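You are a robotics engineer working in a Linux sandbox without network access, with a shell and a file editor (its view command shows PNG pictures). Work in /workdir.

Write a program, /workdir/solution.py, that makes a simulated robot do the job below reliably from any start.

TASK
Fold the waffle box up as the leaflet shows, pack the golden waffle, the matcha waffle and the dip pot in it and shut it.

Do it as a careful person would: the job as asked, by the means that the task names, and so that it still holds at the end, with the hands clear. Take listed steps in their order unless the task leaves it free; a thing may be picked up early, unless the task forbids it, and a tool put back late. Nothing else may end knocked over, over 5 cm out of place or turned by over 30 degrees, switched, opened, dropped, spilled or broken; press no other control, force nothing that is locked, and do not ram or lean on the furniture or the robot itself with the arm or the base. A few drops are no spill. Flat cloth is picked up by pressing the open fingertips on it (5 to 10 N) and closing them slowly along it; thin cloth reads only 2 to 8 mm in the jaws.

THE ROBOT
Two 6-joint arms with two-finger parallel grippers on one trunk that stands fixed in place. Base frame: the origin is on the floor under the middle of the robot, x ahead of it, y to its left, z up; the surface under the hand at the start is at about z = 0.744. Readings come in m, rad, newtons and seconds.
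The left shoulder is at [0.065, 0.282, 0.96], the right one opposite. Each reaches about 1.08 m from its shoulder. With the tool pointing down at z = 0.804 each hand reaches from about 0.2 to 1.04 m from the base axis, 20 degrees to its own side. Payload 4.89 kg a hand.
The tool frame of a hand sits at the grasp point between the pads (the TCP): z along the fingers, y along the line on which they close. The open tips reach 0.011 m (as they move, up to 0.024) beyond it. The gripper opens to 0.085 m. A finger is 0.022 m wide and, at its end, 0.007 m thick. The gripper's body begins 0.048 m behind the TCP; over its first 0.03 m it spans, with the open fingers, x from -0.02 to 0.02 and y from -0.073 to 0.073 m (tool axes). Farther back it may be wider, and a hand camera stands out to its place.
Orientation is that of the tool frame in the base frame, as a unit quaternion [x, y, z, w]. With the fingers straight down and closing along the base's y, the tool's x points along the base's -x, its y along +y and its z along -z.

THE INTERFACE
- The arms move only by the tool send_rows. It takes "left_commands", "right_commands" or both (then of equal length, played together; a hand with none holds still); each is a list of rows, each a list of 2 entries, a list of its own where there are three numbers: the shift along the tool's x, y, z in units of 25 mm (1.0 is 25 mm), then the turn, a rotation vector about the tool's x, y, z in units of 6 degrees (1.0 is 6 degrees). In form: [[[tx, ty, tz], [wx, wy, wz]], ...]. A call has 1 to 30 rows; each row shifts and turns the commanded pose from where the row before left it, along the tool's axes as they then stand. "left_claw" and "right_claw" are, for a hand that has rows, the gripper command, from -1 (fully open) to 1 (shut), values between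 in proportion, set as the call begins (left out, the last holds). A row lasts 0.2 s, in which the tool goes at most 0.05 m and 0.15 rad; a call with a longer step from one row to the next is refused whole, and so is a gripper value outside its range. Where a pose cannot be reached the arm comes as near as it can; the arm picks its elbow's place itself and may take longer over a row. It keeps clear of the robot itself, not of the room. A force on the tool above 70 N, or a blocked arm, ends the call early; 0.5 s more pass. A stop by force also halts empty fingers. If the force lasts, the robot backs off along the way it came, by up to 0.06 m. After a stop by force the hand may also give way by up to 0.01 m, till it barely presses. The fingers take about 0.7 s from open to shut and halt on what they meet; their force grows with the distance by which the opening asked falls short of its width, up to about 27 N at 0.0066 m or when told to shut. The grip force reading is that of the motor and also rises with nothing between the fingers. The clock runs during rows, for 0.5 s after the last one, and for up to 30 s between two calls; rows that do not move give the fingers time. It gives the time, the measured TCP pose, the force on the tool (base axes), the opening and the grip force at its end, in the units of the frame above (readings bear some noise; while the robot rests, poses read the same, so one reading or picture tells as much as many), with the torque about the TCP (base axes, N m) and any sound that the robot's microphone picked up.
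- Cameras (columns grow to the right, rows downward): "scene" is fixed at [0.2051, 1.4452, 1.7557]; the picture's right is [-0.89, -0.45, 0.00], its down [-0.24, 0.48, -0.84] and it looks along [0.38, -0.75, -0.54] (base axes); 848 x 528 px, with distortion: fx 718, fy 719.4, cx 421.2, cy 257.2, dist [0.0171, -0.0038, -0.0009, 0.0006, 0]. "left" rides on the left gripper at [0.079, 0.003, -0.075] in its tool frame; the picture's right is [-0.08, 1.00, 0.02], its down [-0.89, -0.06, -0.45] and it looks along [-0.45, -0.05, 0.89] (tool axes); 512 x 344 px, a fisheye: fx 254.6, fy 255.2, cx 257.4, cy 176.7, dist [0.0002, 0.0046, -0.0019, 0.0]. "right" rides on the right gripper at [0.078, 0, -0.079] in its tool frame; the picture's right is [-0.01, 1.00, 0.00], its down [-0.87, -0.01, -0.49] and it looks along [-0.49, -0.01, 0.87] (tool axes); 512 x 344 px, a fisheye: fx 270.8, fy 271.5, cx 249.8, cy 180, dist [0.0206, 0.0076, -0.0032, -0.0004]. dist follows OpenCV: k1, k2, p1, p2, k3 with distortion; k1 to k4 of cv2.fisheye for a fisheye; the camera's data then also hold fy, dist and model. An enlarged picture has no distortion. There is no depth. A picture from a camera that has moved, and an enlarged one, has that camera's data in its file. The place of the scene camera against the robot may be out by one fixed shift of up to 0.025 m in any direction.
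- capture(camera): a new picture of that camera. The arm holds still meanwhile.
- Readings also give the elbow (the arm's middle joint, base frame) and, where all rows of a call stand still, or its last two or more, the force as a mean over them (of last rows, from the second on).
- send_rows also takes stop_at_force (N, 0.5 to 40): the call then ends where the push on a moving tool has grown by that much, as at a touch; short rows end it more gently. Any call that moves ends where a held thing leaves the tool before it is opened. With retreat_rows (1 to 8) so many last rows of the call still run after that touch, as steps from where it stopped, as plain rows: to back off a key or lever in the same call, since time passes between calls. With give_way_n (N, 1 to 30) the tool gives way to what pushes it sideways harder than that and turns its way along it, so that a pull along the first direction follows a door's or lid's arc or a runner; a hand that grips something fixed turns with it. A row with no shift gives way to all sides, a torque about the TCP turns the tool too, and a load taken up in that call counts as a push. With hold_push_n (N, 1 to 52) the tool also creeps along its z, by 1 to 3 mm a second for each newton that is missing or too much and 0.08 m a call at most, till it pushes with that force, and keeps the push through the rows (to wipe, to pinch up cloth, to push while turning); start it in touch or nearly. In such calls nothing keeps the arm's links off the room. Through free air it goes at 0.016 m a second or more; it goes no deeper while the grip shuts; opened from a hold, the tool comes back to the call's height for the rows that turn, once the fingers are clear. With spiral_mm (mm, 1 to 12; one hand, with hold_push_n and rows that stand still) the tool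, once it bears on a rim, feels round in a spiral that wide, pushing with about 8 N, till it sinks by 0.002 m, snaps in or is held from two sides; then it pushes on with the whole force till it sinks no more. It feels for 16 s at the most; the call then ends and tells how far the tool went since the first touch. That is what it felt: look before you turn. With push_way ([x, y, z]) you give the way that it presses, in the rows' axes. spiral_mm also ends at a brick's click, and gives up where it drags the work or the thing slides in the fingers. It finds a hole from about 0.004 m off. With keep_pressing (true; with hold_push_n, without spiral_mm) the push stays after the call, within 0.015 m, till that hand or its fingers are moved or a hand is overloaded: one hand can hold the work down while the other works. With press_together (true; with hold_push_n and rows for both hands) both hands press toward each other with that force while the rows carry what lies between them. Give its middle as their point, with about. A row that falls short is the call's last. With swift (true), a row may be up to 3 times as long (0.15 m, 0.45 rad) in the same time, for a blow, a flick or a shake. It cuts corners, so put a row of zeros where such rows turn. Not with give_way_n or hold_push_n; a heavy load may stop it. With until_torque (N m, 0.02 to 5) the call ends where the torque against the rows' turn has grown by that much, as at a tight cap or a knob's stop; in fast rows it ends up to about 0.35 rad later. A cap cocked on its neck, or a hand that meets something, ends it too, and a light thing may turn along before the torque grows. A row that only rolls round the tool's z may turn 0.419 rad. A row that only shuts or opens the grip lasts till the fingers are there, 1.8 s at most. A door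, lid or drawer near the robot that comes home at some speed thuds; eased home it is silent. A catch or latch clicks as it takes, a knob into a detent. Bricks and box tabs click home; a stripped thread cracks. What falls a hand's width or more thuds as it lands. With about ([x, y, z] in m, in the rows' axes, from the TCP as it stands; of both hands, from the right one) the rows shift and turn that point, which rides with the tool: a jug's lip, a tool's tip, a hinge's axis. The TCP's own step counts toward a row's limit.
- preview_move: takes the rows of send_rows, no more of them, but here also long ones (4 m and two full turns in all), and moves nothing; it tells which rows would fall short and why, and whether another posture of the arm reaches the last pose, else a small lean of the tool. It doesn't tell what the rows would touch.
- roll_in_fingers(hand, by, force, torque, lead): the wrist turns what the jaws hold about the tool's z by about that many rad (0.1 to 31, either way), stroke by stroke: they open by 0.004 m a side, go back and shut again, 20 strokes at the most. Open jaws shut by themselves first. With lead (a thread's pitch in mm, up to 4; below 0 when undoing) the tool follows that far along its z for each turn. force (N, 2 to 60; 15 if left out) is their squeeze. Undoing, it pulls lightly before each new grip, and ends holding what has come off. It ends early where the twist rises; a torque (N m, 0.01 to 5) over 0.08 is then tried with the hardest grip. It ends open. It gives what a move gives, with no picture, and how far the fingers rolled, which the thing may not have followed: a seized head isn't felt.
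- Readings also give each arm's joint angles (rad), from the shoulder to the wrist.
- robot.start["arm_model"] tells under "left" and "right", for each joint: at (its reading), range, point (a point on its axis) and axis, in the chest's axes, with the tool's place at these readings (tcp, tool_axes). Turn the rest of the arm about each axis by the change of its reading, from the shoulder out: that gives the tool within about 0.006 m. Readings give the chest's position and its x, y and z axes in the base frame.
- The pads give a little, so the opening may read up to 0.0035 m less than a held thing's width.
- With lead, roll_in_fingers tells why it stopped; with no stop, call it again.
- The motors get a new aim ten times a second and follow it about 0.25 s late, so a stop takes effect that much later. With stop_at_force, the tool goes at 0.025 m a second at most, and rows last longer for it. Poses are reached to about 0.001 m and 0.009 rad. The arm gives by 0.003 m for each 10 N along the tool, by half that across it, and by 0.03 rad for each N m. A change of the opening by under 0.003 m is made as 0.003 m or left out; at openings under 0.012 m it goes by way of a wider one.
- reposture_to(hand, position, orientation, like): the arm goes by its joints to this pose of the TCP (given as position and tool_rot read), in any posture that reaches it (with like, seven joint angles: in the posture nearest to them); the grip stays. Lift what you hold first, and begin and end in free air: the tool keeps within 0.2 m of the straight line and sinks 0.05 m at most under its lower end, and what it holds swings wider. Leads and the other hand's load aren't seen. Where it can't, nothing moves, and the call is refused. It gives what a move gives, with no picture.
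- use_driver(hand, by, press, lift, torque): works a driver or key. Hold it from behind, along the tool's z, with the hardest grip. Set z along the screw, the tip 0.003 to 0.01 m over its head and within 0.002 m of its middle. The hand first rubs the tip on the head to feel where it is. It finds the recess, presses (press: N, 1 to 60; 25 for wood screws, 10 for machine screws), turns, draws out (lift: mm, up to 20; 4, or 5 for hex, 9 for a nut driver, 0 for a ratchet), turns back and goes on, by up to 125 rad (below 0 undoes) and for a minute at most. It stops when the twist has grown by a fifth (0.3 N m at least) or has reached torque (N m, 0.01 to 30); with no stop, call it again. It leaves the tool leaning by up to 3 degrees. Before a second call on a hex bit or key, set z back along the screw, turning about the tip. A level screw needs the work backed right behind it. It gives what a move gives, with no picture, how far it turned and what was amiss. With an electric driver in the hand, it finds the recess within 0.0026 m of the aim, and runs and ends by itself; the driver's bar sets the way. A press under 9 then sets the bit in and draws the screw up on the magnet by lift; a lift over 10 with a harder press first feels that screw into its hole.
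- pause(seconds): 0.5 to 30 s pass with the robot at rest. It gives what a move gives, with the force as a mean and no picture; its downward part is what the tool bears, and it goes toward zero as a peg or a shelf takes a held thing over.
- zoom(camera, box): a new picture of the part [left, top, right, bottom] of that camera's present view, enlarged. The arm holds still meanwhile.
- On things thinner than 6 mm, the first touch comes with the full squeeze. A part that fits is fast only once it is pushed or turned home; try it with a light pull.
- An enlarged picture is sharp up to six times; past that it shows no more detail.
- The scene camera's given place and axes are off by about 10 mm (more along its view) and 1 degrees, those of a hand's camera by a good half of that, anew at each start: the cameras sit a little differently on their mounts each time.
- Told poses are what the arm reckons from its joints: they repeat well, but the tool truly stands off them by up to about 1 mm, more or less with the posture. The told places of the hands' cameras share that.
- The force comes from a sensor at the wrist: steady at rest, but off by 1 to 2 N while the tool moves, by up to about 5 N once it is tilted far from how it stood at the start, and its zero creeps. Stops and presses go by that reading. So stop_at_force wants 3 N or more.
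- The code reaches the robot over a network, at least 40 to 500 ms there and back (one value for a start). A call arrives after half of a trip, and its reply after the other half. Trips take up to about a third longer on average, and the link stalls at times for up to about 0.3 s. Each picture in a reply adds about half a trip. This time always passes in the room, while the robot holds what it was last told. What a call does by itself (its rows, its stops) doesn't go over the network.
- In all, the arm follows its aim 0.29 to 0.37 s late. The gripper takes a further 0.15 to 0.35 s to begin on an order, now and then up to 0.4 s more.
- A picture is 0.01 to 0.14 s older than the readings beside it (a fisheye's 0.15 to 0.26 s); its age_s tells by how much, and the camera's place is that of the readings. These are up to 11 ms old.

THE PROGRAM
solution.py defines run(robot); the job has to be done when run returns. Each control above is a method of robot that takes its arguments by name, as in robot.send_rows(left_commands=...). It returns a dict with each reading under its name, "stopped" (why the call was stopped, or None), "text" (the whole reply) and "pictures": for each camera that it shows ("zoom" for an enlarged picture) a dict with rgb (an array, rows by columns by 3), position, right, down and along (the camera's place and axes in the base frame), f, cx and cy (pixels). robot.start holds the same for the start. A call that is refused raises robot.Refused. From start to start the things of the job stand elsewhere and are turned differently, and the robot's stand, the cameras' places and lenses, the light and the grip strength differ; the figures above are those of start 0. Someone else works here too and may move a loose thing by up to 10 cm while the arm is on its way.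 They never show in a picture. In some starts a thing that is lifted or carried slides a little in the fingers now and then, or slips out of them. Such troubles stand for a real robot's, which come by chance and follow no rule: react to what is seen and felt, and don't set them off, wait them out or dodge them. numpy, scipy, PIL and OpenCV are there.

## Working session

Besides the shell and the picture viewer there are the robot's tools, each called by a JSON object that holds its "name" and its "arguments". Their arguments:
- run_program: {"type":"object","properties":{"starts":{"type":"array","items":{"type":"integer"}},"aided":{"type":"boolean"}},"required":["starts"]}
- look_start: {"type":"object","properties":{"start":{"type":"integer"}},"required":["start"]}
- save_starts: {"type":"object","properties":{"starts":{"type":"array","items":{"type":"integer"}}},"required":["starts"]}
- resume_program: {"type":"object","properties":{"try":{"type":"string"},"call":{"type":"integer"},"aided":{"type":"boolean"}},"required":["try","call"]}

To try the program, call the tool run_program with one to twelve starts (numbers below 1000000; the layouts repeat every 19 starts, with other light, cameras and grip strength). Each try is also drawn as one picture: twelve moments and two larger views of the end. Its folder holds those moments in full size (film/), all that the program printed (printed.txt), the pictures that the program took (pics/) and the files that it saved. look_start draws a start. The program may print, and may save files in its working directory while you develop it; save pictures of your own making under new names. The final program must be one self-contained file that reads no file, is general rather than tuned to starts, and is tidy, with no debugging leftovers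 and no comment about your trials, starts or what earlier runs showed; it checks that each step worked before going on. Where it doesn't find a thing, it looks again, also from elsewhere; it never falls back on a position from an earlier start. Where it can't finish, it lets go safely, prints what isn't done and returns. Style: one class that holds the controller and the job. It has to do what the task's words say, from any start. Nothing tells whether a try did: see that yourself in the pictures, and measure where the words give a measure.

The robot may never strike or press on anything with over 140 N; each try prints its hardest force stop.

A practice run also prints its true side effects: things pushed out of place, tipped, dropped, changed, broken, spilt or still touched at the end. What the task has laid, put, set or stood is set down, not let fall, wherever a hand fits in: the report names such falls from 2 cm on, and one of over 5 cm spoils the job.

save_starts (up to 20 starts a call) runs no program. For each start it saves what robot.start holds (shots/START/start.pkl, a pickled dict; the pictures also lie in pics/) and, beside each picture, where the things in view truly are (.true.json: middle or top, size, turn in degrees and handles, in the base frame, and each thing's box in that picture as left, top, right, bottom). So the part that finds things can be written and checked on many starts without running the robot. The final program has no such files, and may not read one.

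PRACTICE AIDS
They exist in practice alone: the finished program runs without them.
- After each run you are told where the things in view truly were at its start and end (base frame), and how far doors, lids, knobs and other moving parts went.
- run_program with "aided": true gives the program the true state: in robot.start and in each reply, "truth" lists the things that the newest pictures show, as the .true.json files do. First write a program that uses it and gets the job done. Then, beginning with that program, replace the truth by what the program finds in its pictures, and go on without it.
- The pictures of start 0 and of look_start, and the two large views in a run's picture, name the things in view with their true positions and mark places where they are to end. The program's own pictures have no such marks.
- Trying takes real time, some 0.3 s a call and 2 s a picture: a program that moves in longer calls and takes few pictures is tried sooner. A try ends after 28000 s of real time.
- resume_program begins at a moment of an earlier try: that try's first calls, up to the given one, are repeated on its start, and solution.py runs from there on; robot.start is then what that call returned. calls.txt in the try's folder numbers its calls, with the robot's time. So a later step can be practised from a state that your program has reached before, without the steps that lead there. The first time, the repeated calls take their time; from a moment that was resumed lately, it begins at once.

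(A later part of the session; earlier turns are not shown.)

```bash
cd /workdir && cat src/a_model.py
```

```text
"""Fold a card waffle box, pack two waffles and a dip pot in it and shut it.

Lengths are in mm, angles in degrees and forces in N. Poses are 4 x 4 matrices. A place is
(x, y, z, yaw). The box frame has its origin on the table under the middle of the box's floor,
with y toward the lid and z up.
"""
from contextlib import suppress
from itertools import product
from types import SimpleNamespace

import cv2
import numpy as np
from numpy.linalg import inv, norm
from scipy.optimize import least_squares
from scipy.spatial.transform import Rotation

X, Y, Z = np.eye(3)
DOWN = np.diag([-1.0, 1.0, -1.0])
HANDS = ('left', 'right')
OTHER = {'left': 'right', 'right': 'left'}
MIRROR = {'left': np.array([1.0, -1.0, 1.0]), 'right': np.ones(3)}
ARM_BASE = np.array([60.0, -420.0, 960.0])  # of the right arm; the left one is its mirror image
TIP = np.array([0.0, 0.0, 24.2])  # middle of the shut fingertips, in the tool frame
OPEN = 85.0
TABLE_GUESS = 744.0
REST_HEIGHT = 1160.0  # a hand at this height is above the leaflet and the counter
LEAFLET_WIDTH, LEAFLET_LENGTH, LEAFLET_SLOPE = 420.0, 304.0, 60.0
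POT_HEIGHT, WAFFLE_HEIGHT, WAFFLE_RIM = 24.0, 21.0, 8.0
FOODS = ('golden waffle', 'matcha waffle', 'dip pot')
FRONT, BACK = ('front wall', 'wall top', 'inner wall'), ('back wall', 'lid', 'flap')
# Where a finger may hold the box down, and how hard.
ON_FLOOR = SimpleNamespace(spots=np.array([*product((-25, 0, 25), (-35, 0, 35), (3,))]), force=50)
ON_LID = SimpleNamespace(spots=np.array([*product((-25, 0, 25), (175, 200, 220), (3,))]), force=50)
ON_WALL = SimpleNamespace(spots=np.array([*product((-50, 0, 50), (-72.5,), (56.5,))]), force=10)
LEANS = (0, -12, 12, -25, 25)
FLAT_FOCUS, FLAT_MIDDLE = 200, np.array([300, 200])  # pixels, of a hand's view without distortion


def cos(angle):
    return np.cos(np.radians(angle))


def sin(angle):
    return np.sin(np.radians(angle))


def vec(*values):
    return np.array(values, float)


def unit(v):
    return v / norm(v, axis=-1, keepdims=True)


def heading(v):
    return np.degrees(np.arctan2(v[..., 1], v[..., 0]))


def wrap(angle, period=360):
    return (angle + period / 2) % period - period / 2


def turn(axis, angle):
    return cv2.Rodrigues(axis * (np.radians(angle) / norm(axis)))[0]


def rigid(position, rotation=np.eye(3)):
    pose = np.eye(4)
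    pose[:3, :3], pose[:3, 3] = rotation, position
    return pose


def level(place):
    return rigid(place[:3], turn(Z, place[3]))


def apply(pose, points):
    return points @ pose[:3, :3].T + pose[:3, 3]


def tool(point, rotation, spot=TIP):
    """The tool pose that puts this spot of the tool at the point."""
    return rigid(point - rotation @ spot, rotation)


def tip_length(width):
    """How far the fingertips reach beyond the TCP at this opening."""
    return np.sqrt(57.5 ** 2 - (width / 2 - 5.7) ** 2) - 33


def fingertip(point, normal, rotation):
    """The pose in which the shut fingers just touch a face with this normal, over the point."""
    return tool(point + normal * (abs(normal @ rotation[:, :2]) @ (11, 7)), rotation)


def working_spot(way, width):
    """The lowest point of the shut fingers' middle, or of the outer pad when they are open."""
    return np.r_[np.clip(-20 * way.grip[2, :2], -1, 1) * (11, 7), tip_length(width)] + way.grip[0] * width / 2


def stroke(way, rows, width=0):
    """Tool poses for rows of (distance outside a crease, height, outward tilt of the hand)."""
    return [way.frame @ tool(vec(out, 0, up), turn(Y, tilt) @ way.grip, working_spot(way, width))
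            for out, up, tilt in rows]


def chain(*links):
    """(distance outside a crease, height) at the end of links of (length, angle) from it."""
    return sum((length * vec(cos(angle), sin(angle)) for length, angle in links), vec(0, 1.5))


def scooping(lengths, bends):
    """Stroke rows that keep a fingertip under the end of a chain of panels as it bends through these angles."""
    steps = np.cumsum(np.concatenate([np.linspace(a, b, 7) for a, b in zip(bends, bends[1:])]), axis=1)
    return [(*chain(*zip(lengths, angles), (1.5, angles[-1] - 90)), 55) for angles in steps]


def blank_panels():
    """Each panel's parent and its outline on the flat blank; the first edge is its crease.

    The floor and the back wall both take their angles from the table, about the crease between them.
    """
    def both(*half):
        return [(-half[0][0], half[0][1]), *half, *[(-x, y) for x, y in half[:0:-1]]]

    panels = {
        'floor': (None, both((91.5, 76.5), (91.5, -76.5))),
        'front wall': ('floor', both((92.6, -76.5), (92.6, -129.6))),
        'wall top': ('front wall', both((92.6, -129.6), (92.6, -136.3))),
        'inner wall': ('wall top', both((88.5, -136.3), (85.5, -187.7), (67, -187.7), (65, -190.8),
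                                        (36, -190.8), (34, -187.7))),
        'back wall': (None, both((91, 76.5), (91, 129.7))),
        'lid': ('back wall', both((86.8, 129.7), (86.8, 272.6))),
        'flap': ('lid', both((81.3, 272.6), (69.8, 316.5))),
    }
    side = [(91.5, -73.3), (91.5, 73.3), (143.5, 73.3), (143.5, -73.3)]
    ear = [(94.2, 73.3), (142, 73.3), (142, 113.5), (132.2, 133.2), (94.2, 133.2)]
    wing = [(86.8, 265.3), (86.8, 136), (95, 137.5), (104.3, 143.2), (113, 152.8), (122, 166.5),
            (130.8, 184.5), (130.8, 248)]
    for word, sx in (('left', -1), ('right', 1)):
        panels[word + ' side'] = ('floor', side * vec(sx, 1))
        panels[word + ' front ear'] = (word + ' side', ear * vec(sx, -1))
        panels[word + ' back ear'] = (word + ' side', ear * vec(sx, 1))
        panels[word + ' wing'] = ('lid', wing * vec(sx, 1))
    made = {}
    for name, (parent, outline) in panels.items():
        corners = np.c_[outline, np.full(len(outline), 1.5)]
        out = unit(np.cross(corners[1] - corners[0], Z))
        sense = np.sign((corners.mean(0) - corners[0]) @ out)
        rim, normals = [], []
        for a, b in zip(corners[1:], np.roll(corners, -1, 0)[1:]):
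            count = int(norm(b - a) / 4.5)
            rim += [a + (b - a) * (k + 0.5) / count for k in range(count)]
            normals += [-sense * unit(np.cross(b - a, Z))] * count
        mask = cv2.fillPoly(np.zeros((700, 700), np.uint8), [np.int32(corners[:, :2] + 350.5)], 1)
        made[name] = SimpleNamespace(parent=parent, corners=corners, hinge=corners[:2].mean(0),
                                     out=sense * out, axis=sense * np.cross(out, Z), rim=np.array(rim),
                                     normals=np.array(normals), mask=mask > 0)
    return made


PANELS = blank_panels()
HOLDS = [tool(0, turn(Z, bearing) @ turn(Y, tilt) @ turn(Z, roll) @ DOWN, TIP - 11 * cos(roll) * X)
         for bearing, tilt, roll in product(range(0, 360, 30), (20, 30, 40, 50), (0, 180))]


def panel_poses(box, angles):
    """What takes each panel from the flat blank to where it is at these fold angles."""
    poses = {None: box}
    for name, panel in PANELS.items():
        rotation = turn(panel.axis, angles.get(name, 0))
        poses[name] = poses[panel.parent] @ tool(panel.hinge, rotation, panel.hinge)
    del poses[None]
    return poses


def wrist_axes(position, z):
    """Wrist centre, outward and sideways axes of the arm's plane, and the last link's axis."""
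    wrist = position - 242 * z
    v = wrist - ARM_BASE
    pan = heading(v) - np.degrees(np.arcsin(134 / np.maximum(norm(v[:, :2], axis=1), 135)))
    out = np.c_[cos(pan), sin(pan), 0 * pan]
    side = np.cross(Z, out)
    return wrist, out, side, unit(np.cross(z, side))


def stances(hand, poses):
    """Poses as (position, direction of the fingers, roll of the last joint)."""
    x, z, position = (poses[:, :3, k] * MIRROR[hand] for k in (0, 2, 3))
    back = -wrist_axes(position, z)[3]
    roll = np.degrees(np.arctan2((np.cross(back, x) * z).sum(1), (back * x).sum(1)))
    return np.c_[poses[:, :3, 3], poses[:, :3, 2], roll]


def stance_poses(hand, rows):
    z, roll = unit(rows[:, 3:6]) * MIRROR[hand], rows[:, 6:]
    back = -wrist_axes(rows[:, :3] * MIRROR[hand], z)[3]
    x, z = (back * cos(roll) + np.cross(z, back) * sin(roll)) * MIRROR[hand], z * MIRROR[hand]
    poses = np.tile(np.eye(4), (len(rows), 1, 1))
    poses[:, :3] = np.stack([x, np.cross(z, x), z, rows[:, :3]], 2)
    return poses


def arm_shape(hand, poses, width):
    """Balls round the arm at each pose (the fingers' first), and what it has to spare in reach."""
    poses = np.reshape(poses, (-1, 4, 4))
    z, position = (poses[:, :3, k] * MIRROR[hand] for k in (2, 3))
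    wrist, out, side, link = wrist_axes(position, z)
    knuckle = wrist - 100 * link
    cuff = knuckle - 127 * side
    far, high = ((cuff - ARM_BASE) * out).sum(1), cuff[:, 2] - ARM_BASE[2]
    span = np.hypot(far, high)
    rise = np.arctan2(high, far) + np.arccos(np.clip((26961 + span ** 2) / (850 * span), -1, 1))
    elbow = ARM_BASE + 425 * (np.cos(rise)[:, None] * out + np.sin(rise)[:, None] * Z) + 7 * side
    tip, half = tip_length(width), width / 2
    gripper = [((0, s * (half + 4), tip - 8), (0, s * (half + 12), tip - 36), 12, 3) for s in (-1, 1)]
    gripper += [((0, s * (half + 17), tip - 53), (0, s * (47 + half / 4), tip - 90), 17, 3) for s in (-1, 1)]
    gripper += [((0, -17, -80), (0, 17, -80), 29, 2), ((-40, 0, -112), (-40, 0, -95), 21, 2),
                ((0, 0, -112), (0, 0, -130), 40, 2), ((55, 0, -112), (82, 0, -99), 20, 2)]
    arm = [(position - 155 * z, wrist - 28 * z, 42, 5), (wrist + 10 * link, knuckle - 28 * link, 43, 5),
           (knuckle, cuff - 35 * side, 43, 6), (cuff, elbow, 43, 11), (elbow, elbow + 160 * side, 70, 3),
           (elbow + 131 * side, ARM_BASE + 150 * side, 60, 8)]
    local = np.concatenate([np.linspace(a, b, n) for a, b, _, n in gripper])
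    centres = [local @ poses[:, :3, :3].transpose(0, 2, 1) + poses[:, None, :3, 3]]
    centres += [np.linspace(a, b, n, axis=1) * MIRROR[hand] for a, b, _, n in arm]
    radii = np.concatenate([[radius] * n for _, _, radius, n in gripper + arm])
    spare = np.minimum(np.minimum(810 - span, span - 200), 2 * (172 - abs(stances(hand, poses)[:, 6])))
    return SimpleNamespace(centres=np.concatenate(centres, 1), radii=radii, spare=spare)


def arm_gaps(shape, other):
    """The least distance from each pose of one arm to any pose of the other."""
    a, b = shape.centres, other.centres.reshape(-1, 3)
    squares = (a * a).sum(2)[..., None] + (b * b).sum(1) - 2 * a @ b.T
    gaps = np.sqrt(np.maximum(squares, 0)) - np.tile(other.radii, len(other.centres))
    return (gaps.min(2) - shape.radii).min(1)


def block_gaps(points, blocks):
    """The distance of each point from the nearest block, given as (pose, half sizes)."""
    gaps = np.full(points.shape[:-1], 1e3)
    for pose, half in blocks:
        beyond = abs((points - pose[:3, 3]) @ pose[:3, :3]) - half
        gaps = np.minimum(gaps, norm(np.maximum(beyond, 0), axis=-1) + np.minimum(beyond.max(-1), 0))
    return gaps


def project(lens, eye, points):
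    """Pixels of points, for a camera with this lens at the pose eye."""
    x, y, z = np.moveaxis((points - eye[:3, 3]) @ eye[:3, :3], -1, 0)
    k = lens.get('dist')
    if lens.get('model') == 'fisheye':
        radius = np.hypot(x, y) + 1e-9
        theta = np.minimum(np.arctan2(radius, z), 1.4)
        scale = theta * np.polyval([k[3], k[2], k[1], k[0], 1], theta ** 2) / radius
        u, v = x * scale, y * scale
    else:
        u, v = (np.clip(c / np.maximum(z, 1), -1.5, 1.5) for c in (x, y))
        if k is not None:
            r2 = u * u + v * v
            scale = np.polyval([k[4], k[1], k[0], 1], r2)
            u, v = (u * scale + 2 * k[2] * u * v + k[3] * (r2 + 2 * u * u),
                    v * scale + 2 * k[3] * u * v + k[2] * (r2 + 2 * v * v))
    return np.stack([lens['f'] * u + lens['cx'], lens.get('fy', lens['f']) * v + lens['cy']], -1)


def flat_pixels(points):
    """Pixels without distortion of points in a camera's frame."""
    return FLAT_FOCUS * points[:, :2] / np.maximum(points[:, 2:], 10) + FLAT_MIDDLE


def sample(image, pixels):
    """The image's values between its pixels."""
    grid = np.float32(pixels).reshape(-1, pixels.shape[-2], 2)
    values = cv2.remap(image, grid, None, cv2.INTER_LINEAR, borderMode=cv2.BORDER_REPLICATE)
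    return values.reshape(pixels.shape[:-1] + image.shape[2:])


class WaffleBoxJob:
    """The controller and the job. A step that goes wrong raises RuntimeError."""

    def __init__(self, robot):
        self.robot = robot
        self.reply = robot.start
        self.aim = {hand: self.pose(hand) for hand in HANDS}
        self.grip = {hand: self.width(hand) for hand in HANDS}
        self.tare = {hand: np.zeros(3) for hand in HANDS}
        self.lens, self.mount = {}, {}
        self.trim = {camera: np.eye(4) for camera in HANDS + ('scene',)}
        self.place = vec(0, 0, TABLE_GUESS, 0)
        self.angles = dict.fromkeys(PANELS, 0)
        self.corner = None  # the table's front right corner, with x into the table
        self.leaflet = None  # the middle of the leaflet's lower edge, with x to its back
        self.foods = {}
        self.clicks = 0  # how many tabs were heard to go home
        self.carried = None  # the food that a hand holds
        self.retries = 0  # how often the present step has gone wrong
        self.holder = None  # the hand that holds the box down, and the spots that it stands among

    @property
    def box(self):
        return level(self.place)

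    @property
    def far(self):
        """1 if the box's x axis points away from the robot, with the lid on the left; else -1."""
        return np.sign(self.box[:2, 0] @ self.place[:2])

    @property
    def near(self):
        """Which side of the box is nearer to the robot."""
        return 'left' if self.far > 0 else 'right'
```

```bash
cd /workdir && cat src/b_motion.py
```

```text
    # ------------------------------------------------------------------ moving

    def pose(self, hand):
        rotation = Rotation.from_quat(self.reply[hand + '_tool_rot']).as_matrix()
        return rigid(1000 * np.array(self.reply[hand + '_position']), rotation)

    def width(self, hand):
        return 1000 * self.reply[hand + '_gripper_width']

    def force(self, hand):
        """The force on the tool since it was last in free air, in the box's axes."""
        return (self.reply[hand + '_ft_force'] - self.tare[hand]) @ self.box[:3, :3]

    def spot(self, hand, spot=TIP):
        """Where a spot of the tool is, in the box frame."""
        return apply(inv(self.box) @ self.pose(hand), spot)

    def move(self, paths, step=40, grip=None, wait=1, **options):
        """Take the hands together through their lists of poses. Returns why they stopped, if so."""
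        self.grip.update(grip or {})
        tracks = {hand: [self.aim[hand]] for hand in paths}
        for goals in zip(*paths.values()):
            legs = [inv(track[-1]) @ goal for track, goal in zip(tracks.values(), goals)]
            legs = [(leg[:3, 3], Rotation.from_matrix(leg[:3, :3]).as_rotvec()) for leg in legs]
            count = 1 + int(max(max(norm(shift) / step, norm(spin) / 0.14) for shift, spin in legs))
            for track, (shift, spin) in zip(tracks.values(), legs):
                track += [track[-1] @ rigid(shift * t, Rotation.from_rotvec(spin * t).as_matrix())
                          for t in np.arange(1, count + 1) / count]
        for track in tracks.values():
            track += track[-1:] * wait
        for first in range(0, len(track) - 1, 30):
            call = dict(options)
            for hand in tracks:
                part = tracks[hand][first:first + 31]
                rows = [inv(a) @ b for a, b in zip(part, part[1:])]
                call[hand + '_commands'] = [
                    [np.round(row[:3, 3] / 25, 7).tolist(),
                     np.round(Rotation.from_matrix(row[:3, :3]).as_rotvec(degrees=True) / 6, 7).tolist()]
                    for row in rows]
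                if first == 0 and hand in (grip or {}):
                    call[hand + '_claw'] = float(np.clip(1 - 2 * grip[hand] / OPEN, -1, 1))
            self.reply = self.robot.send_rows(**call)
            self.clicks += self.reply['text'].partition('heard:')[2].partition('\n')[0].count('click')
            self.heard_log()  #dbg
            stopped = self.reply['stopped'] or ('out of reach' if 'short by' in self.reply['text'] else None)
            for hand in tracks:
                self.aim[hand] = self.pose(hand) if stopped else tracks[hand][first:first + 31][-1]
            if stopped and 'left the tool' in stopped and not self.carried:
                done = first + np.argmin([norm(pose - self.aim[hand]) for pose in track[first:first + 31]])
                return self.move({hand: track[done:] for hand, track in tracks.items()}, step, None, 0, **options)
            if stopped:
                return stopped
        return None

    def run_path(self, hand, path, width=None, **options):
        """Take one hand through poses in the box frame."""
        grip = None if width is None else {hand: width}
        stopped = self.move({hand: [self.box @ pose for pose in path]}, grip=grip, **options)
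        if stopped:
            raise RuntimeError(f'the {hand} arm stopped: {stopped}')

    def nudge(self, hand, shift, **options):
        self.run_path(hand, [rigid(shift) @ inv(self.box) @ self.aim[hand]], **options)

    def set_grip(self, hand, width):
        for _ in range(3):
            if not self.move({hand: [self.aim[hand]]}, grip={hand: width}, wait=4):
                return

    def pause(self, seconds):
        self.reply = self.robot.pause(seconds=seconds)

    def leaflet_sheet(self):
        """The pose of the leaflet's middle, with x up the sheet and z out of its face."""
        return level(self.leaflet) @ rigid(0, turn(Y, -LEAFLET_SLOPE)) @ rigid(X * LEAFLET_LENGTH / 2)

    def room_blocks(self):
        """Table, leaflet, counter and its shelf; until these are found, all as low as the leaflet."""
        if self.leaflet is None:
            return [(rigid((1300, 0, self.place[2])), vec(1000, 3000, LEAFLET_LENGTH * sin(LEAFLET_SLOPE)))]
        return [(rigid((0, 0, self.place[2] - 500)), vec(3000, 3000, 500)),
                (self.leaflet_sheet(), vec(LEAFLET_LENGTH, LEAFLET_WIDTH, 0) / 2 + 6),
                (level(self.corner) @ rigid((0, -500, 0)), vec(3000, 500, 370)),
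                (level(self.corner) @ rigid((0, -500, 350)), vec(3000, 612, 28))]

    def card_blocks(self, **changes):
        poses = panel_poses(self.box, {**self.angles, **changes})
        return [(poses[name] @ rigid((panel.corners.min(0) + panel.corners.max(0)) / 2),
                 np.ptp(panel.corners, axis=0) / 2 + 1.5 * Z) for name, panel in PANELS.items()]

    def food_blocks(self, but=None):
        return [(level(food.place) @ rigid(Z * food.size[2] / 2), food.size / 2)
                for name, food in self.foods.items() if name != but]

    def shape(self, hand):
        return arm_shape(hand, self.pose(hand), self.width(hand))

    @staticmethod
    def clearance(shape, blocks, other=None, skip=0):
        """Room to spare at each pose of an arm, not counting its first balls (skip)."""
        gaps = (block_gaps(shape.centres[:, skip:], blocks) - shape.radii[skip:]).min(1)
        if other is not None:
            gaps = np.minimum(gaps, 0.6 * arm_gaps(shape, other))
        return np.minimum(gaps, shape.spare)

    def route(self, hand, goal, width):
        """Poses on a free way to the goal, and the most by which they lack clearance."""
        start, end, rest = stances(hand, np.array([self.aim[hand], goal, self.rest_pose(hand)]))
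        blocks = self.room_blocks() + self.card_blocks() + self.food_blocks()
        other = self.shape(OTHER[hand])
        random = np.random.default_rng(0)

        def raised(stance, height):
            return np.r_[stance[:2], max(stance[2], self.place[2] + height), stance[3:]]

        def ways():
            for height in (0, 120, 180, 250, 320):
                yield start, raised(start, height), raised(end, height), end
            for _ in range(120):
                via = random.dirichlet((1, 1, 1)) @ np.array([start, end, rest])
                via += random.normal(size=7) * (60, 60, 40, 0.25, 0.25, 0, 30)
                heights = random.uniform(60, 280, 3)
                yield start, raised(start, heights[0]), raised(via, heights[1]), raised(end, heights[2]), end

        best = None
        for way in ways():
            rows = [start]
            for a, b in zip(way, way[1:]):
                steps = norm(b[:3] - a[:3]) / 38, norm(b[3:6] - a[3:6]) / 0.12, abs(b[6] - a[6]) / 7
                if max(steps) > 0:
                    rows += [*np.linspace(a, b, int(max(steps)) + 2)[1:], b]
            poses = stance_poses(hand, np.array(rows))
            gaps = self.clearance(arm_shape(hand, poses, width), blocks, other)
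            count = np.arange(len(gaps))
            wanted = np.minimum(15, np.minimum(gaps[0] + 2 * count, gaps[-1] + 2 * count[::-1]))
            lack = (wanted - gaps).max()
            if best is None or lack < best[1]:
                best = poses, lack
            if lack < 2:
                break
        return best

    def travel(self, hand, goal, width=None):
        """Go through free air to a pose in the base frame."""
        width = self.grip[hand] if width is None else width
        if width < self.grip[hand]:
            self.set_grip(hand, width)
        poses, lack = self.route(hand, goal, width)
        self.note('travel', hand, len(poses), 'lack %.1f' % lack) if lack > 2 else 0  #dbg
        if lack > 11:
            raise RuntimeError(f'the {hand} arm has no free way')
        stopped = self.move({hand: poses}, grip={hand: width}, wait=2)
        if stopped:
            raise RuntimeError(f'the {hand} arm stopped: {stopped}')
        miss = self.pose(hand) - goal
        if norm(miss[:3, 3]) > 1.5 or norm(miss[:3, :3]) > 0.018:
            self.note('resync', hand, miss[:3, 3], '%.3f' % norm(miss[:3, :3]))  #dbg
            self.aim[hand] = self.pose(hand)
            self.move({hand: [goal]}, wait=2)
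        self.tare[hand] = np.array(self.reply[hand + '_ft_force'])

    def rest_pose(self, hand):
        """A pose near the arm's base, swung as far from the box as the room allows."""
        base = ARM_BASE * MIRROR[hand]
        poses = []
        for swing in range(50 if hand == 'left' or self.corner is not None else 0, -30, -10):
            rotation = turn(Z, heading(self.place[:3] - base) - swing * MIRROR[hand][1])
            poses.append(rigid(base + rotation @ vec(420, 0, REST_HEIGHT - base[2]), rotation @ DOWN))
        gaps = self.clearance(arm_shape(hand, poses, OPEN), self.room_blocks())
        return poses[np.argmax(np.minimum(gaps, 60))]

    def park(self, hand):
        goal = self.rest_pose(hand)
        if norm(self.aim[hand][:3, 3] - goal[:3, 3]) > 30:
            self.travel(hand, goal)
```

```bash
cd /workdir && cat src/c_vision.py
```

```text
    # ------------------------------------------------------------------ seeing

    def view(self, camera, picture=None):
        """A picture with its camera's data and the arms' shapes."""
        picture = picture or self.robot.capture(camera=camera)['pictures'][camera]
        axes = np.column_stack([picture['right'], picture['down'], picture['along']])
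        told = rigid(1000 * np.array(picture['position']), Rotation.from_matrix(axes).as_matrix())
        if camera in HANDS:
            self.lens[camera], self.mount[camera] = picture, inv(self.pose(camera)) @ told
        view = SimpleNamespace(camera=camera, lens=picture, told=told, eye=told @ self.trim[camera],
                               rgb=np.float32(picture['rgb']), arms=[self.shape(hand) for hand in HANDS])
        self.keep(view)  #dbg
        return view

    @staticmethod
    def in_sight(view, points):
        """Which points lie in the picture and not behind an arm."""
        height, width = view.lens['rgb'].shape[:2]
        pixels = project(view.lens, view.eye, points)
        rays = points - view.eye[:3, 3]
        depth = norm(rays, axis=-1)
        rays = rays / depth[..., None]
        seen = (pixels > 4).all(-1) & (pixels < (width - 5, height - 5)).all(-1)
        seen &= rays @ view.eye[:3, 2] > cos(57)
        for arm in view.arms:
            for centre, radius in zip(arm.centres[0] - view.eye[:3, 3], arm.radii + 4):
                if norm(centre) > radius + 25:
                    along = rays @ centre
                    seen &= (along < np.sqrt(centre @ centre - radius ** 2)) | (along > depth + radius)
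        return seen

    @staticmethod
    def card_depth(view, poses, points):
        """Where the ray to each point first meets card, as a multiple of the point's distance."""
        depth = np.full(points.shape[:-1], np.inf)
        for name, pose in poses.items():
            origin, rays = apply(inv(pose), view.eye[:3, 3]), (points - view.eye[:3, 3]) @ pose[:3, :3]
            t = (1.5 - origin[2]) / (rays[..., 2] + 1e-9)
            cells = np.clip(origin[:2] + rays[..., :2] * t[..., None] + 350.5, 0, 699).astype(int)
            met = PANELS[name].mask[cells[..., 1], cells[..., 0]] & (t > 0)
            depth = np.where(met, np.minimum(depth, t), depth)
        return depth

    def look(self, hand, points, distance, unlike=()):
        """Take a picture from where the hand sees these points best, and unlike earlier views."""
        middle = (points.min(0) + points.max(0)) / 2
        eyes, slants = [], []
        for slant, bearing, roll in product((0, 15, 30, 45), range(0, 360, 30), range(0, 360, 30)):
            if slant or not bearing:
                facing = turn(turn(Z, bearing) @ Y, slant) @ turn(Z, roll) @ DOWN
                eyes.append(rigid(middle - facing[:, 2] * distance / cos(slant), facing @ turn(X, -10)))
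                slants.append(slant)
        poses = np.array(eyes) @ inv(self.mount[hand])
        shape, other = arm_shape(hand, poses, OPEN), self.shape(OTHER[hand])
        gaps = self.clearance(shape, self.room_blocks() + self.card_blocks(), other)
        *rows, now, rest = stances(hand, np.r_[poses, [self.aim[hand], self.rest_pose(hand)]])
        for share in (0.12, 0.25, 0.4):
            on_the_way = stance_poses(hand, np.array(rows) + share * (rest - rows))
            gaps = np.minimum(gaps, arm_gaps(arm_shape(hand, on_the_way, OPEN), other))
        scores = {}
        for k in np.flatnonzero((gaps > 20) & (poses[:, 2, 2] < -0.55)):
            own = SimpleNamespace(centres=shape.centres[k:k + 1, :12], radii=shape.radii[:12])
            seen = self.in_sight(SimpleNamespace(lens=self.lens[hand], eye=eyes[k], arms=[own, other]), points)
            novelty = min([1] + [norm(eyes[k][:3, :3] - view.eye[:3, :3]) / 3
                                 + norm(eyes[k][:3, 3] - view.eye[:3, 3]) / 700 for view in unlike])
            ease = min(gaps[k], 60) / 400 - abs(rows[k][6] - now[6]) / 3000
            scores[k] = seen.mean() + 0.8 * novelty - (slants[k] / 80) ** 2 + ease
        if not scores:
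            raise RuntimeError(f'the {hand} hand has nowhere to look from')
        self.travel(hand, poses[max(scores, key=scores.get)], OPEN)
        return self.view(hand)

    def table_grid(self, cell=4):
        x, y = np.meshgrid(np.arange(250, 1450, cell), np.arange(-950, 1000, cell))
        return np.dstack([x, y, np.full(x.shape, self.place[2])])

    def slopes(self, view, grid, channel, blur, faint=8):
        """The gradient of one colour over the table's plane, with strong edges levelled."""
        image = cv2.GaussianBlur(sample(view.rgb, project(view.lens, view.eye, grid))[..., channel], (0, 0), blur)
        slope = np.dstack(np.gradient(image)[::-1])
        seen = cv2.resize(np.float32(self.in_sight(view, grid[::3, ::3])), image.shape[::-1])
        return np.float32(slope / (norm(slope, axis=2, keepdims=True) + faint) * seen[..., None])

    @staticmethod
    def match_outline(slope, points, normals, yaw, cell=4):
        """How well a bright shape with this outline and yaw fits at each cell of the grid."""
        rotation = turn(Z, yaw)[:2, :2]
        cells = np.round(points[:, :2] @ rotation.T / cell).astype(int)
        reach = abs(cells).max()
        kernel = np.zeros((2 * reach + 1, 2 * reach + 1, 2), np.float32)
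        np.add.at(kernel, (cells[:, 1] + reach, cells[:, 0] + reach), -normals[:, :2] @ rotation.T)
        return sum(cv2.filter2D(slope[..., k], -1, kernel[..., k], borderType=cv2.BORDER_CONSTANT)
                   for k in (0, 1)) / len(points)

    def spot_blank(self, views):
        """The flat blank's rough place in the view that shows it best, or None."""
        grid = self.table_grid()
        points, normals = (np.concatenate([getattr(p, key) for p in PANELS.values()]) for key in ('rim', 'normals'))
        above = SimpleNamespace(eye=rigid(1e4 * Z))
        outer = np.isinf(self.card_depth(above, panel_poses(np.eye(4), {}), points + 5 * normals))
        best = 0.35, None
        for view in views:
            slope = self.slopes(view, grid, 0, 1.5)
            for yaw in range(0, 360, 3):
                fit = self.match_outline(slope, points[outer], normals[outer], yaw)
                if fit.max() > best[0]:
                    best = fit.max(), np.r_[grid.reshape(-1, 3)[fit.argmax()], yaw]
        self.note('spot_blank', best)  #dbg
        return best[1]

    def card_edges(self, view, reach):
        """Look for edges within reach (pixels) of the card's outline.

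        Returns how many of its points are in sight, and a function that tells by how much
        given poses of the panels miss the edges found.
        """
        poses = panel_poses(self.box, self.angles)
        rims = [panel.rim + 1.5 * Z * np.sign(apply(inv(poses[name]), view.eye[:3, 3])[2])
                for name, panel in PANELS.items()]

        def outline(poses, shifts=[0] * len(rims)):
            return np.concatenate([apply(pose, rim + shift) for pose, rim, shift in zip(poses.values(), rims, shifts)])

        points = outline(poses)
        outward = outline(poses, [panel.normals for panel in PANELS.values()]) - points
        along = outline(poses, [np.cross(panel.normals, Z) for panel in PANELS.values()]) - points
        pixels = project(view.lens, view.eye, points)
        normals = unit(project(view.lens, view.eye, points + along) - pixels)[:, ::-1] * (1, -1)
        spread = ((project(view.lens, view.eye, points + outward) - pixels) * normals).sum(1)
        normals *= np.sign(spread)[:, None]
        usable = (abs(spread) > 0.15) & self.in_sight(view, points)
        for beyond in (3, 7):
            usable &= np.isinf(self.card_depth(view, poses, points + beyond * outward))
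        offsets = np.arange(-reach - 2, reach + 3)
        profile = sample(view.rgb, pixels[:, None] + normals[:, None] * offsets[:, None])[..., 0]
        drop = profile[:, :-2] - profile[:, 2:]
        peak = 1 + (drop[:, 1:-1] * (1 - 0.4 * abs(offsets[2:-2]) / reach)).argmax(1)
        before, at, after = (drop[np.arange(len(peak)), peak + k] for k in (-1, 0, 1))
        found = usable & (at > 22) & (at >= before) & (at >= after)
        shift = offsets[1 + peak] + 0.5 * (after - before) / np.maximum(2 * at - before - after, 1e-3)
        pixels = pixels + normals * shift[:, None]
        return usable.sum(), lambda poses: ((project(view.lens, view.eye, outline(poses)[found]) - pixels[found])
                                            * normals[found]).sum(1)

    def fit_box(self, views, names=(), reaches=(6, 3, 2), calibrate=False):
        """Fit the box's place and these fold angles to its outline; if asked, its height and the cameras too.

        Returns the share of the outline that lies where it should.
        """
        free = [0, 1, 2, 3] if calibrate else [0, 1, 3]
        cameras = HANDS if calibrate else ()
        expected = vec(*(self.angles[name] for name in names))

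        def misses(values):
            self.place[free], bends, trims = np.split(values, [len(free), len(free) + len(names)])
            self.angles.update(zip(names, expected + bends))
            for camera, trim in zip(cameras, trims.reshape(-1, 6)):
                self.trim[camera] = rigid(trim[:3], Rotation.from_rotvec(trim[3:] / 500).as_matrix())
            for view in views:
                view.eye = view.told @ self.trim[view.camera]
            poses = panel_poses(self.box, self.angles)
            return np.concatenate([trims / 8, bends / 8] + [edge(poses) for edge in edges])

        values = np.r_[self.place[free], np.zeros(len(names) + 6 * len(cameras))]
        for reach in reaches:
            counts, edges = zip(*(self.card_edges(view, reach) for view in views))
            if len(misses(values)) < len(values) + 25:
                return 0
            values = least_squares(misses, values, loss='cauchy', f_scale=reach / 4, max_nfev=25).x
        share = (abs(misses(values)[len(values) - len(free):]) < 1.3).sum() / sum(counts)
        self.note('fit_box share %.2f n %d' % (share, sum(counts)), self.place, self.box_error(), self.angle_error(names))  #dbg
        return share

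    def card_cues(self, view):
        """The view without distortion: where it is card-coloured (up to 1) or not (-1), and dark cut edges."""
        rays = np.dstack([*np.meshgrid(*(np.arange(-half, half) for half in FLAT_MIDDLE)),
                          np.full(2 * FLAT_MIDDLE[::-1], FLAT_FOCUS)]) @ view.eye[:3, :3].T
        points = view.eye[:3, 3] + rays * (view.eye[2, 3] - self.place[2]) / np.maximum(-rays[..., 2:], 20)
        seen = cv2.resize(np.float32(self.in_sight(view, points[2::4, 2::4])), points.shape[1::-1]) > 0.9
        red, _, blue = np.moveaxis(np.log(sample(view.rgb, project(view.lens, view.eye, points)) + 8), 2, 0)
        warmth = cv2.GaussianBlur(red - blue, (0, 0), 0.8)
        warmth -= np.percentile(warmth[seen], 20)
        card = np.clip(np.minimum(warmth - 0.27, 0.85 - warmth) / 0.08, -1, 1)
        dark = cv2.morphologyEx(red, cv2.MORPH_BLACKHAT, np.ones((7, 7)))
        return card * seen, np.clip(cv2.GaussianBlur(dark, (0, 0), 1.5) * 8 - 0.6, 0, 1) * seen

    def match_box(self, views, names):
        """Search for the place and the angles of these folds at which the box covers what looks like card."""
        cues = [(inv(view.eye), *self.card_cues(view)) for view in views]
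        expected = np.r_[self.place, [self.angles[name] for name in names]]

        def likeness(values):
            poses = panel_poses(level(values[:4]), {**self.angles, **dict(zip(names, values[4:]))})
            total = -2 * np.minimum(abs(values - expected), 20).sum()
            total += 30 * min(0, min(apply(poses[name], PANELS[name].corners)[:, 2].min() for name in PANELS) - values[2])
            for inward, card, dark in cues:
                covered = np.zeros(card.shape, np.uint8)
                for name, panel in PANELS.items():
                    pose = inward @ poses[name]
                    cv2.fillPoly(covered, [np.int32(16 * flat_pixels(apply(pose, panel.corners)))], 1, shift=4)
                    if name in names:
                        rim = apply(pose, panel.rim)
                        facing = np.maximum(-(unit(rim) @ pose[:3, :3] * panel.normals).sum(1), 0)
                        total += 20 * facing @ sample(dark, flat_pixels(rim))
                total += cv2.mean(card, covered)[0] * cv2.countNonZero(covered)
            return total

        units = np.eye(len(expected))
        shifts, bends = [units[0], units[1], units[3] / 4], dict(zip(names, units[4:]))
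        pairs = [bends[PANELS[name].parent] - share * bends[name]
                 for name in names if PANELS[name].parent in names for share in (1, 1.5)]
        values, best = expected, likeness(expected)
        for size, moves in ((40, shifts), (16, shifts), (None, bends.values()),
                            *((size, [*shifts, *bends.values(), *pairs]) for size in (8, 4, 2))):
            for _ in range(4 if size else 1):
                before = best
                for move in moves:
                    for trial in values + np.outer((-size, size) if size else np.arange(-15, 120, 7) - values @ move, move):
                        score = likeness(trial)
                        if score > best:
                            values, best = trial, score
                if best == before:
                    break
        self.place = values[:4].copy()
        self.angles.update(zip(names, values[4:]))

    def card_points(self, names=PANELS):
        poses = panel_poses(self.box, self.angles)
        return np.concatenate([apply(poses[name], PANELS[name].corners) for name in names])

    def inspect(self, hand, *names):
        """See where the box is and how it is folded, at these creases and those that stand free."""
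        points = self.card_points([*PANELS, *names * 4])
        for group in (('floor',), ('front wall', 'inner wall'), ('back wall', 'lid')):
            names += group * bool(4 < self.angles[group[0]] < 80)
        names, views, expected = [name for name in PANELS if name in names], [], dict(self.angles)
        for distance in (250, 280, 430, 250):
            views = views[-1:] + [self.look(hand, points, distance, views)]
            self.angles.update(expected)
            self.match_box(views, names)
            if self.fit_box(views, names) < 0.5:
                points = self.card_points()
            elif len(views) > 1 or all(abs(self.angles[name] - expected[name]) < 13 for name in names):
                return
        raise RuntimeError("the box can't be made out")

    def check(self, hand, name, least, *names):
        """Make sure by sight that a panel is folded at least so far."""
        self.inspect(hand, name, *names)
        self.note('CHECK', name, self.true_angles())  #dbg
        if self.angles[name] < least:
            raise RuntimeError(f'the {name} is not folded')

    def find_table(self, views):
        """The corner where the table's front edge meets the counter on the right."""
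        grid = self.table_grid()
        above = SimpleNamespace(eye=rigid(self.place[:3] + 1e4 * Z))
        card = np.isfinite(self.card_depth(above, panel_poses(self.box, self.angles), grid))
        bare = cv2.dilate(np.uint8(card), np.ones((11, 11))) == 0
        slopes = np.array([self.slopes(view, grid, 0, 1.2, 2) * bare[..., None] for view in views])
        cells = grid[..., :2] - self.place[:2]

        def strongest(across, near, far, start, end, signed):
            along = across[::-1] * (-1, 1)
            offsets, lengths = cells @ across, cells @ along
            inside = (offsets > near) & (offsets < far) & (lengths > start) & (lengths < end)
            steps = slopes[:, inside] @ across
            votes = ((steps if signed else abs(steps)) - abs(slopes[:, inside] @ along)).sum(0)
            sums = np.convolve(np.bincount(np.int32(offsets[inside] - near), votes), np.hanning(21), 'same')
            return sums.max(), near + sums.argmax()

        (_, front), yaw = max((strongest(vec(cos(yaw), sin(yaw)), -380, -30, -650, 550, False), yaw)
                              for yaw in np.arange(-45, 80, 0.5))
        _, end = strongest(vec(sin(yaw), -cos(yaw)), 300, 1100, front, front + 400, True)
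        self.corner = np.r_[self.place[:3] + turn(Z, yaw) @ vec(front, -end, 0), yaw]

    def find_leaflet(self, views):
        """Fit the leaning white sheet to the views, beginning with its lower edge on the table."""
        grid = self.table_grid()
        slope = sum(self.slopes(view, grid, 2, 1.5) for view in views)
        across = np.outer(np.linspace(-0.48, 0.48, 40) * LEAFLET_WIDTH, Y)
        up = turn(Y, -LEAFLET_SLOPE) @ X
        rising = np.outer(np.linspace(0.03, 0.97, 20) * LEAFLET_LENGTH, up)
        border = np.concatenate([across, rising + Y * LEAFLET_WIDTH / 2, rising - Y * LEAFLET_WIDTH / 2])
        outward = np.repeat([-up, Y, -Y], (40, 20, 20), 0)

        def best_of(places):
            poses = np.array([level(place) for place in places])
            inner, outer = ((border + gap * outward) @ poses[:, :3, :3].transpose(0, 2, 1) + poses[:, None, :3, 3]
                            for gap in (-5, 5))
            total = 0
            for view in views:
                white, beside = (sample(view.rgb, project(view.lens, view.eye, points))[..., 2]
                                 for points in (inner, outer))
                total += (np.clip(white - beside, -20, 110) * self.in_sight(view, inner)).sum(1)
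            return places[np.argmax(total)]

        behind = apply(inv(level(self.corner)), grid)[..., 0] > 250
        behind &= norm(grid - apply(self.box, 60 * Y), axis=2) > 175
        places = []
        for yaw in self.corner[3] + np.arange(-60, 61, 3):
            fit = self.match_outline(slope, across, np.tile(-X, (40, 1)), yaw) * behind
            middle = grid.reshape(-1, 3)[fit.argmax()]
            places += [np.r_[middle + turn(Z, yaw) @ Y * shift, yaw] for shift in range(-160, 161, 8)]
        place = best_of(places)
        for size in (6, 3, 1.5):
            place = best_of([place + size * vec(x, y, 0, yaw / 4) for x, y, yaw in product(range(-2, 3), repeat=3)])
        self.leaflet = place

    def spot_food(self, view, name, lift=0):
        """Find a food by its colour and shape, lying this high above the table. Tells if it was seen."""
        pot, cell = name == 'dip pot', 1.25
        x, y = np.meshgrid(np.arange(-10, 700, cell), np.arange(0, 1200, cell))
        grid = apply(level(self.corner), np.dstack([x, y, 0 * x]))
        grid[..., 2] = self.place[2] + lift + (POT_HEIGHT if pot else WAFFLE_RIM)
        rough = grid[::6, ::6]
        eye, rays = apply(inv(self.leaflet_sheet()), view.eye[:3, 3]), apply(inv(self.leaflet_sheet()), rough)
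        crossing = eye + (rays - eye) * eye[2] / (eye[2] - rays[..., 2:])
        hidden = (rays[..., 2] < 30) & (abs(crossing) < vec(LEAFLET_LENGTH, LEAFLET_WIDTH, 1) / 2 + 4).all(2)
        bare = self.in_sight(view, rough) & ~hidden
        bare &= np.isinf(self.card_depth(view, panel_poses(self.box, self.angles), rough))
        if bare.sum() < 50:
            return False
        colours = np.log(sample(view.rgb, project(view.lens, view.eye, grid)) + 4)
        red, green, blue = np.moveaxis(colours - np.median(colours[::6, ::6][bare], 0), 2, 0)
        mask = {'golden waffle': (green - blue > 0.48) & (red - green > 0.08) & (red > -0.5),
                'matcha waffle': (green - blue > 0.35) & (red - green < 0.0) & (green > -0.7),
                'dip pot': (blue > 0.5) & (red - blue < 0.25)}[name]
        in_frame = self.in_sight(SimpleNamespace(lens=view.lens, eye=view.eye, arms=[]), rough) & ~hidden
        mask = np.uint8(mask) * cv2.resize(np.uint8(in_frame), mask.shape[::-1])
        found = []
        for contour in cv2.findContours(cv2.medianBlur(mask, 3), cv2.RETR_EXTERNAL, cv2.CHAIN_APPROX_NONE)[0]:
            middle, sides, yaw = cv2.minAreaRect(contour)
            length, width = cell * (max(sides) + 0.3), cell * (min(sides) + 0.3)
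            filled = cv2.contourArea(cv2.convexHull(contour)) * cell ** 2 / (length * width)
            if pot:
                likely = 36 < width < 60 and length < 1.12 * width and 0.68 < filled < 0.86
                length = width = (length + width) / 2
            else:
                likely = 86 < length < 125 and 1.7 < length / width < 2.45 and filled > 0.8
            if likely:
                place = np.r_[apply(level(self.corner), vec(cell * middle[0] - 10, cell * middle[1], 0))[:2],
                              self.place[2] + lift, self.corner[3] + yaw + 90 * (sides[1] > sides[0])]
                found.append((filled, place, vec(length, width, POT_HEIGHT if pot else WAFFLE_HEIGHT)))
        if found:
            _, place, size = max(found, key=lambda entry: entry[0])
            self.foods[name] = SimpleNamespace(place=place, size=size)
        self.mask = mask  #dbg
        return bool(found)

    def survey(self):
        """Find the blank, the table and the leaflet, and true up the hand cameras on the blank."""
        views = [self.view(hand) for hand in HANDS]
        place = self.spot_blank(views)
        self.move({hand: [rigid(Z * max(0, REST_HEIGHT - aim[2, 3])) @ aim] for hand, aim in self.aim.items()})
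        if place is None:
            place = self.spot_blank([self.view('scene')])
        for y in (300, 0, 600):
            if place is None:
                place = self.spot_blank([self.look('left', vec((780, y, TABLE_GUESS)), 430)])
        if place is None:
            raise RuntimeError('the blank is not in sight')
        self.place = place
        for distance, hand in ((420, 'left'), (420, 'right'), (250, 'right'), (250, 'left')):
            self.park(OTHER[hand])
            own = []
            for _ in range(3):
                own.append(self.look(hand, self.card_points(), distance, own))
            views += own
            self.fit_box(views, (12, 8, 5, 3, 2), calibrate=True)
            if distance > 400:
                views.append(self.view(OTHER[hand]))
                self.find_table(views)
                self.find_leaflet(views)
                self.note('room', self.corner, self.leaflet)  #dbg
        return views
```

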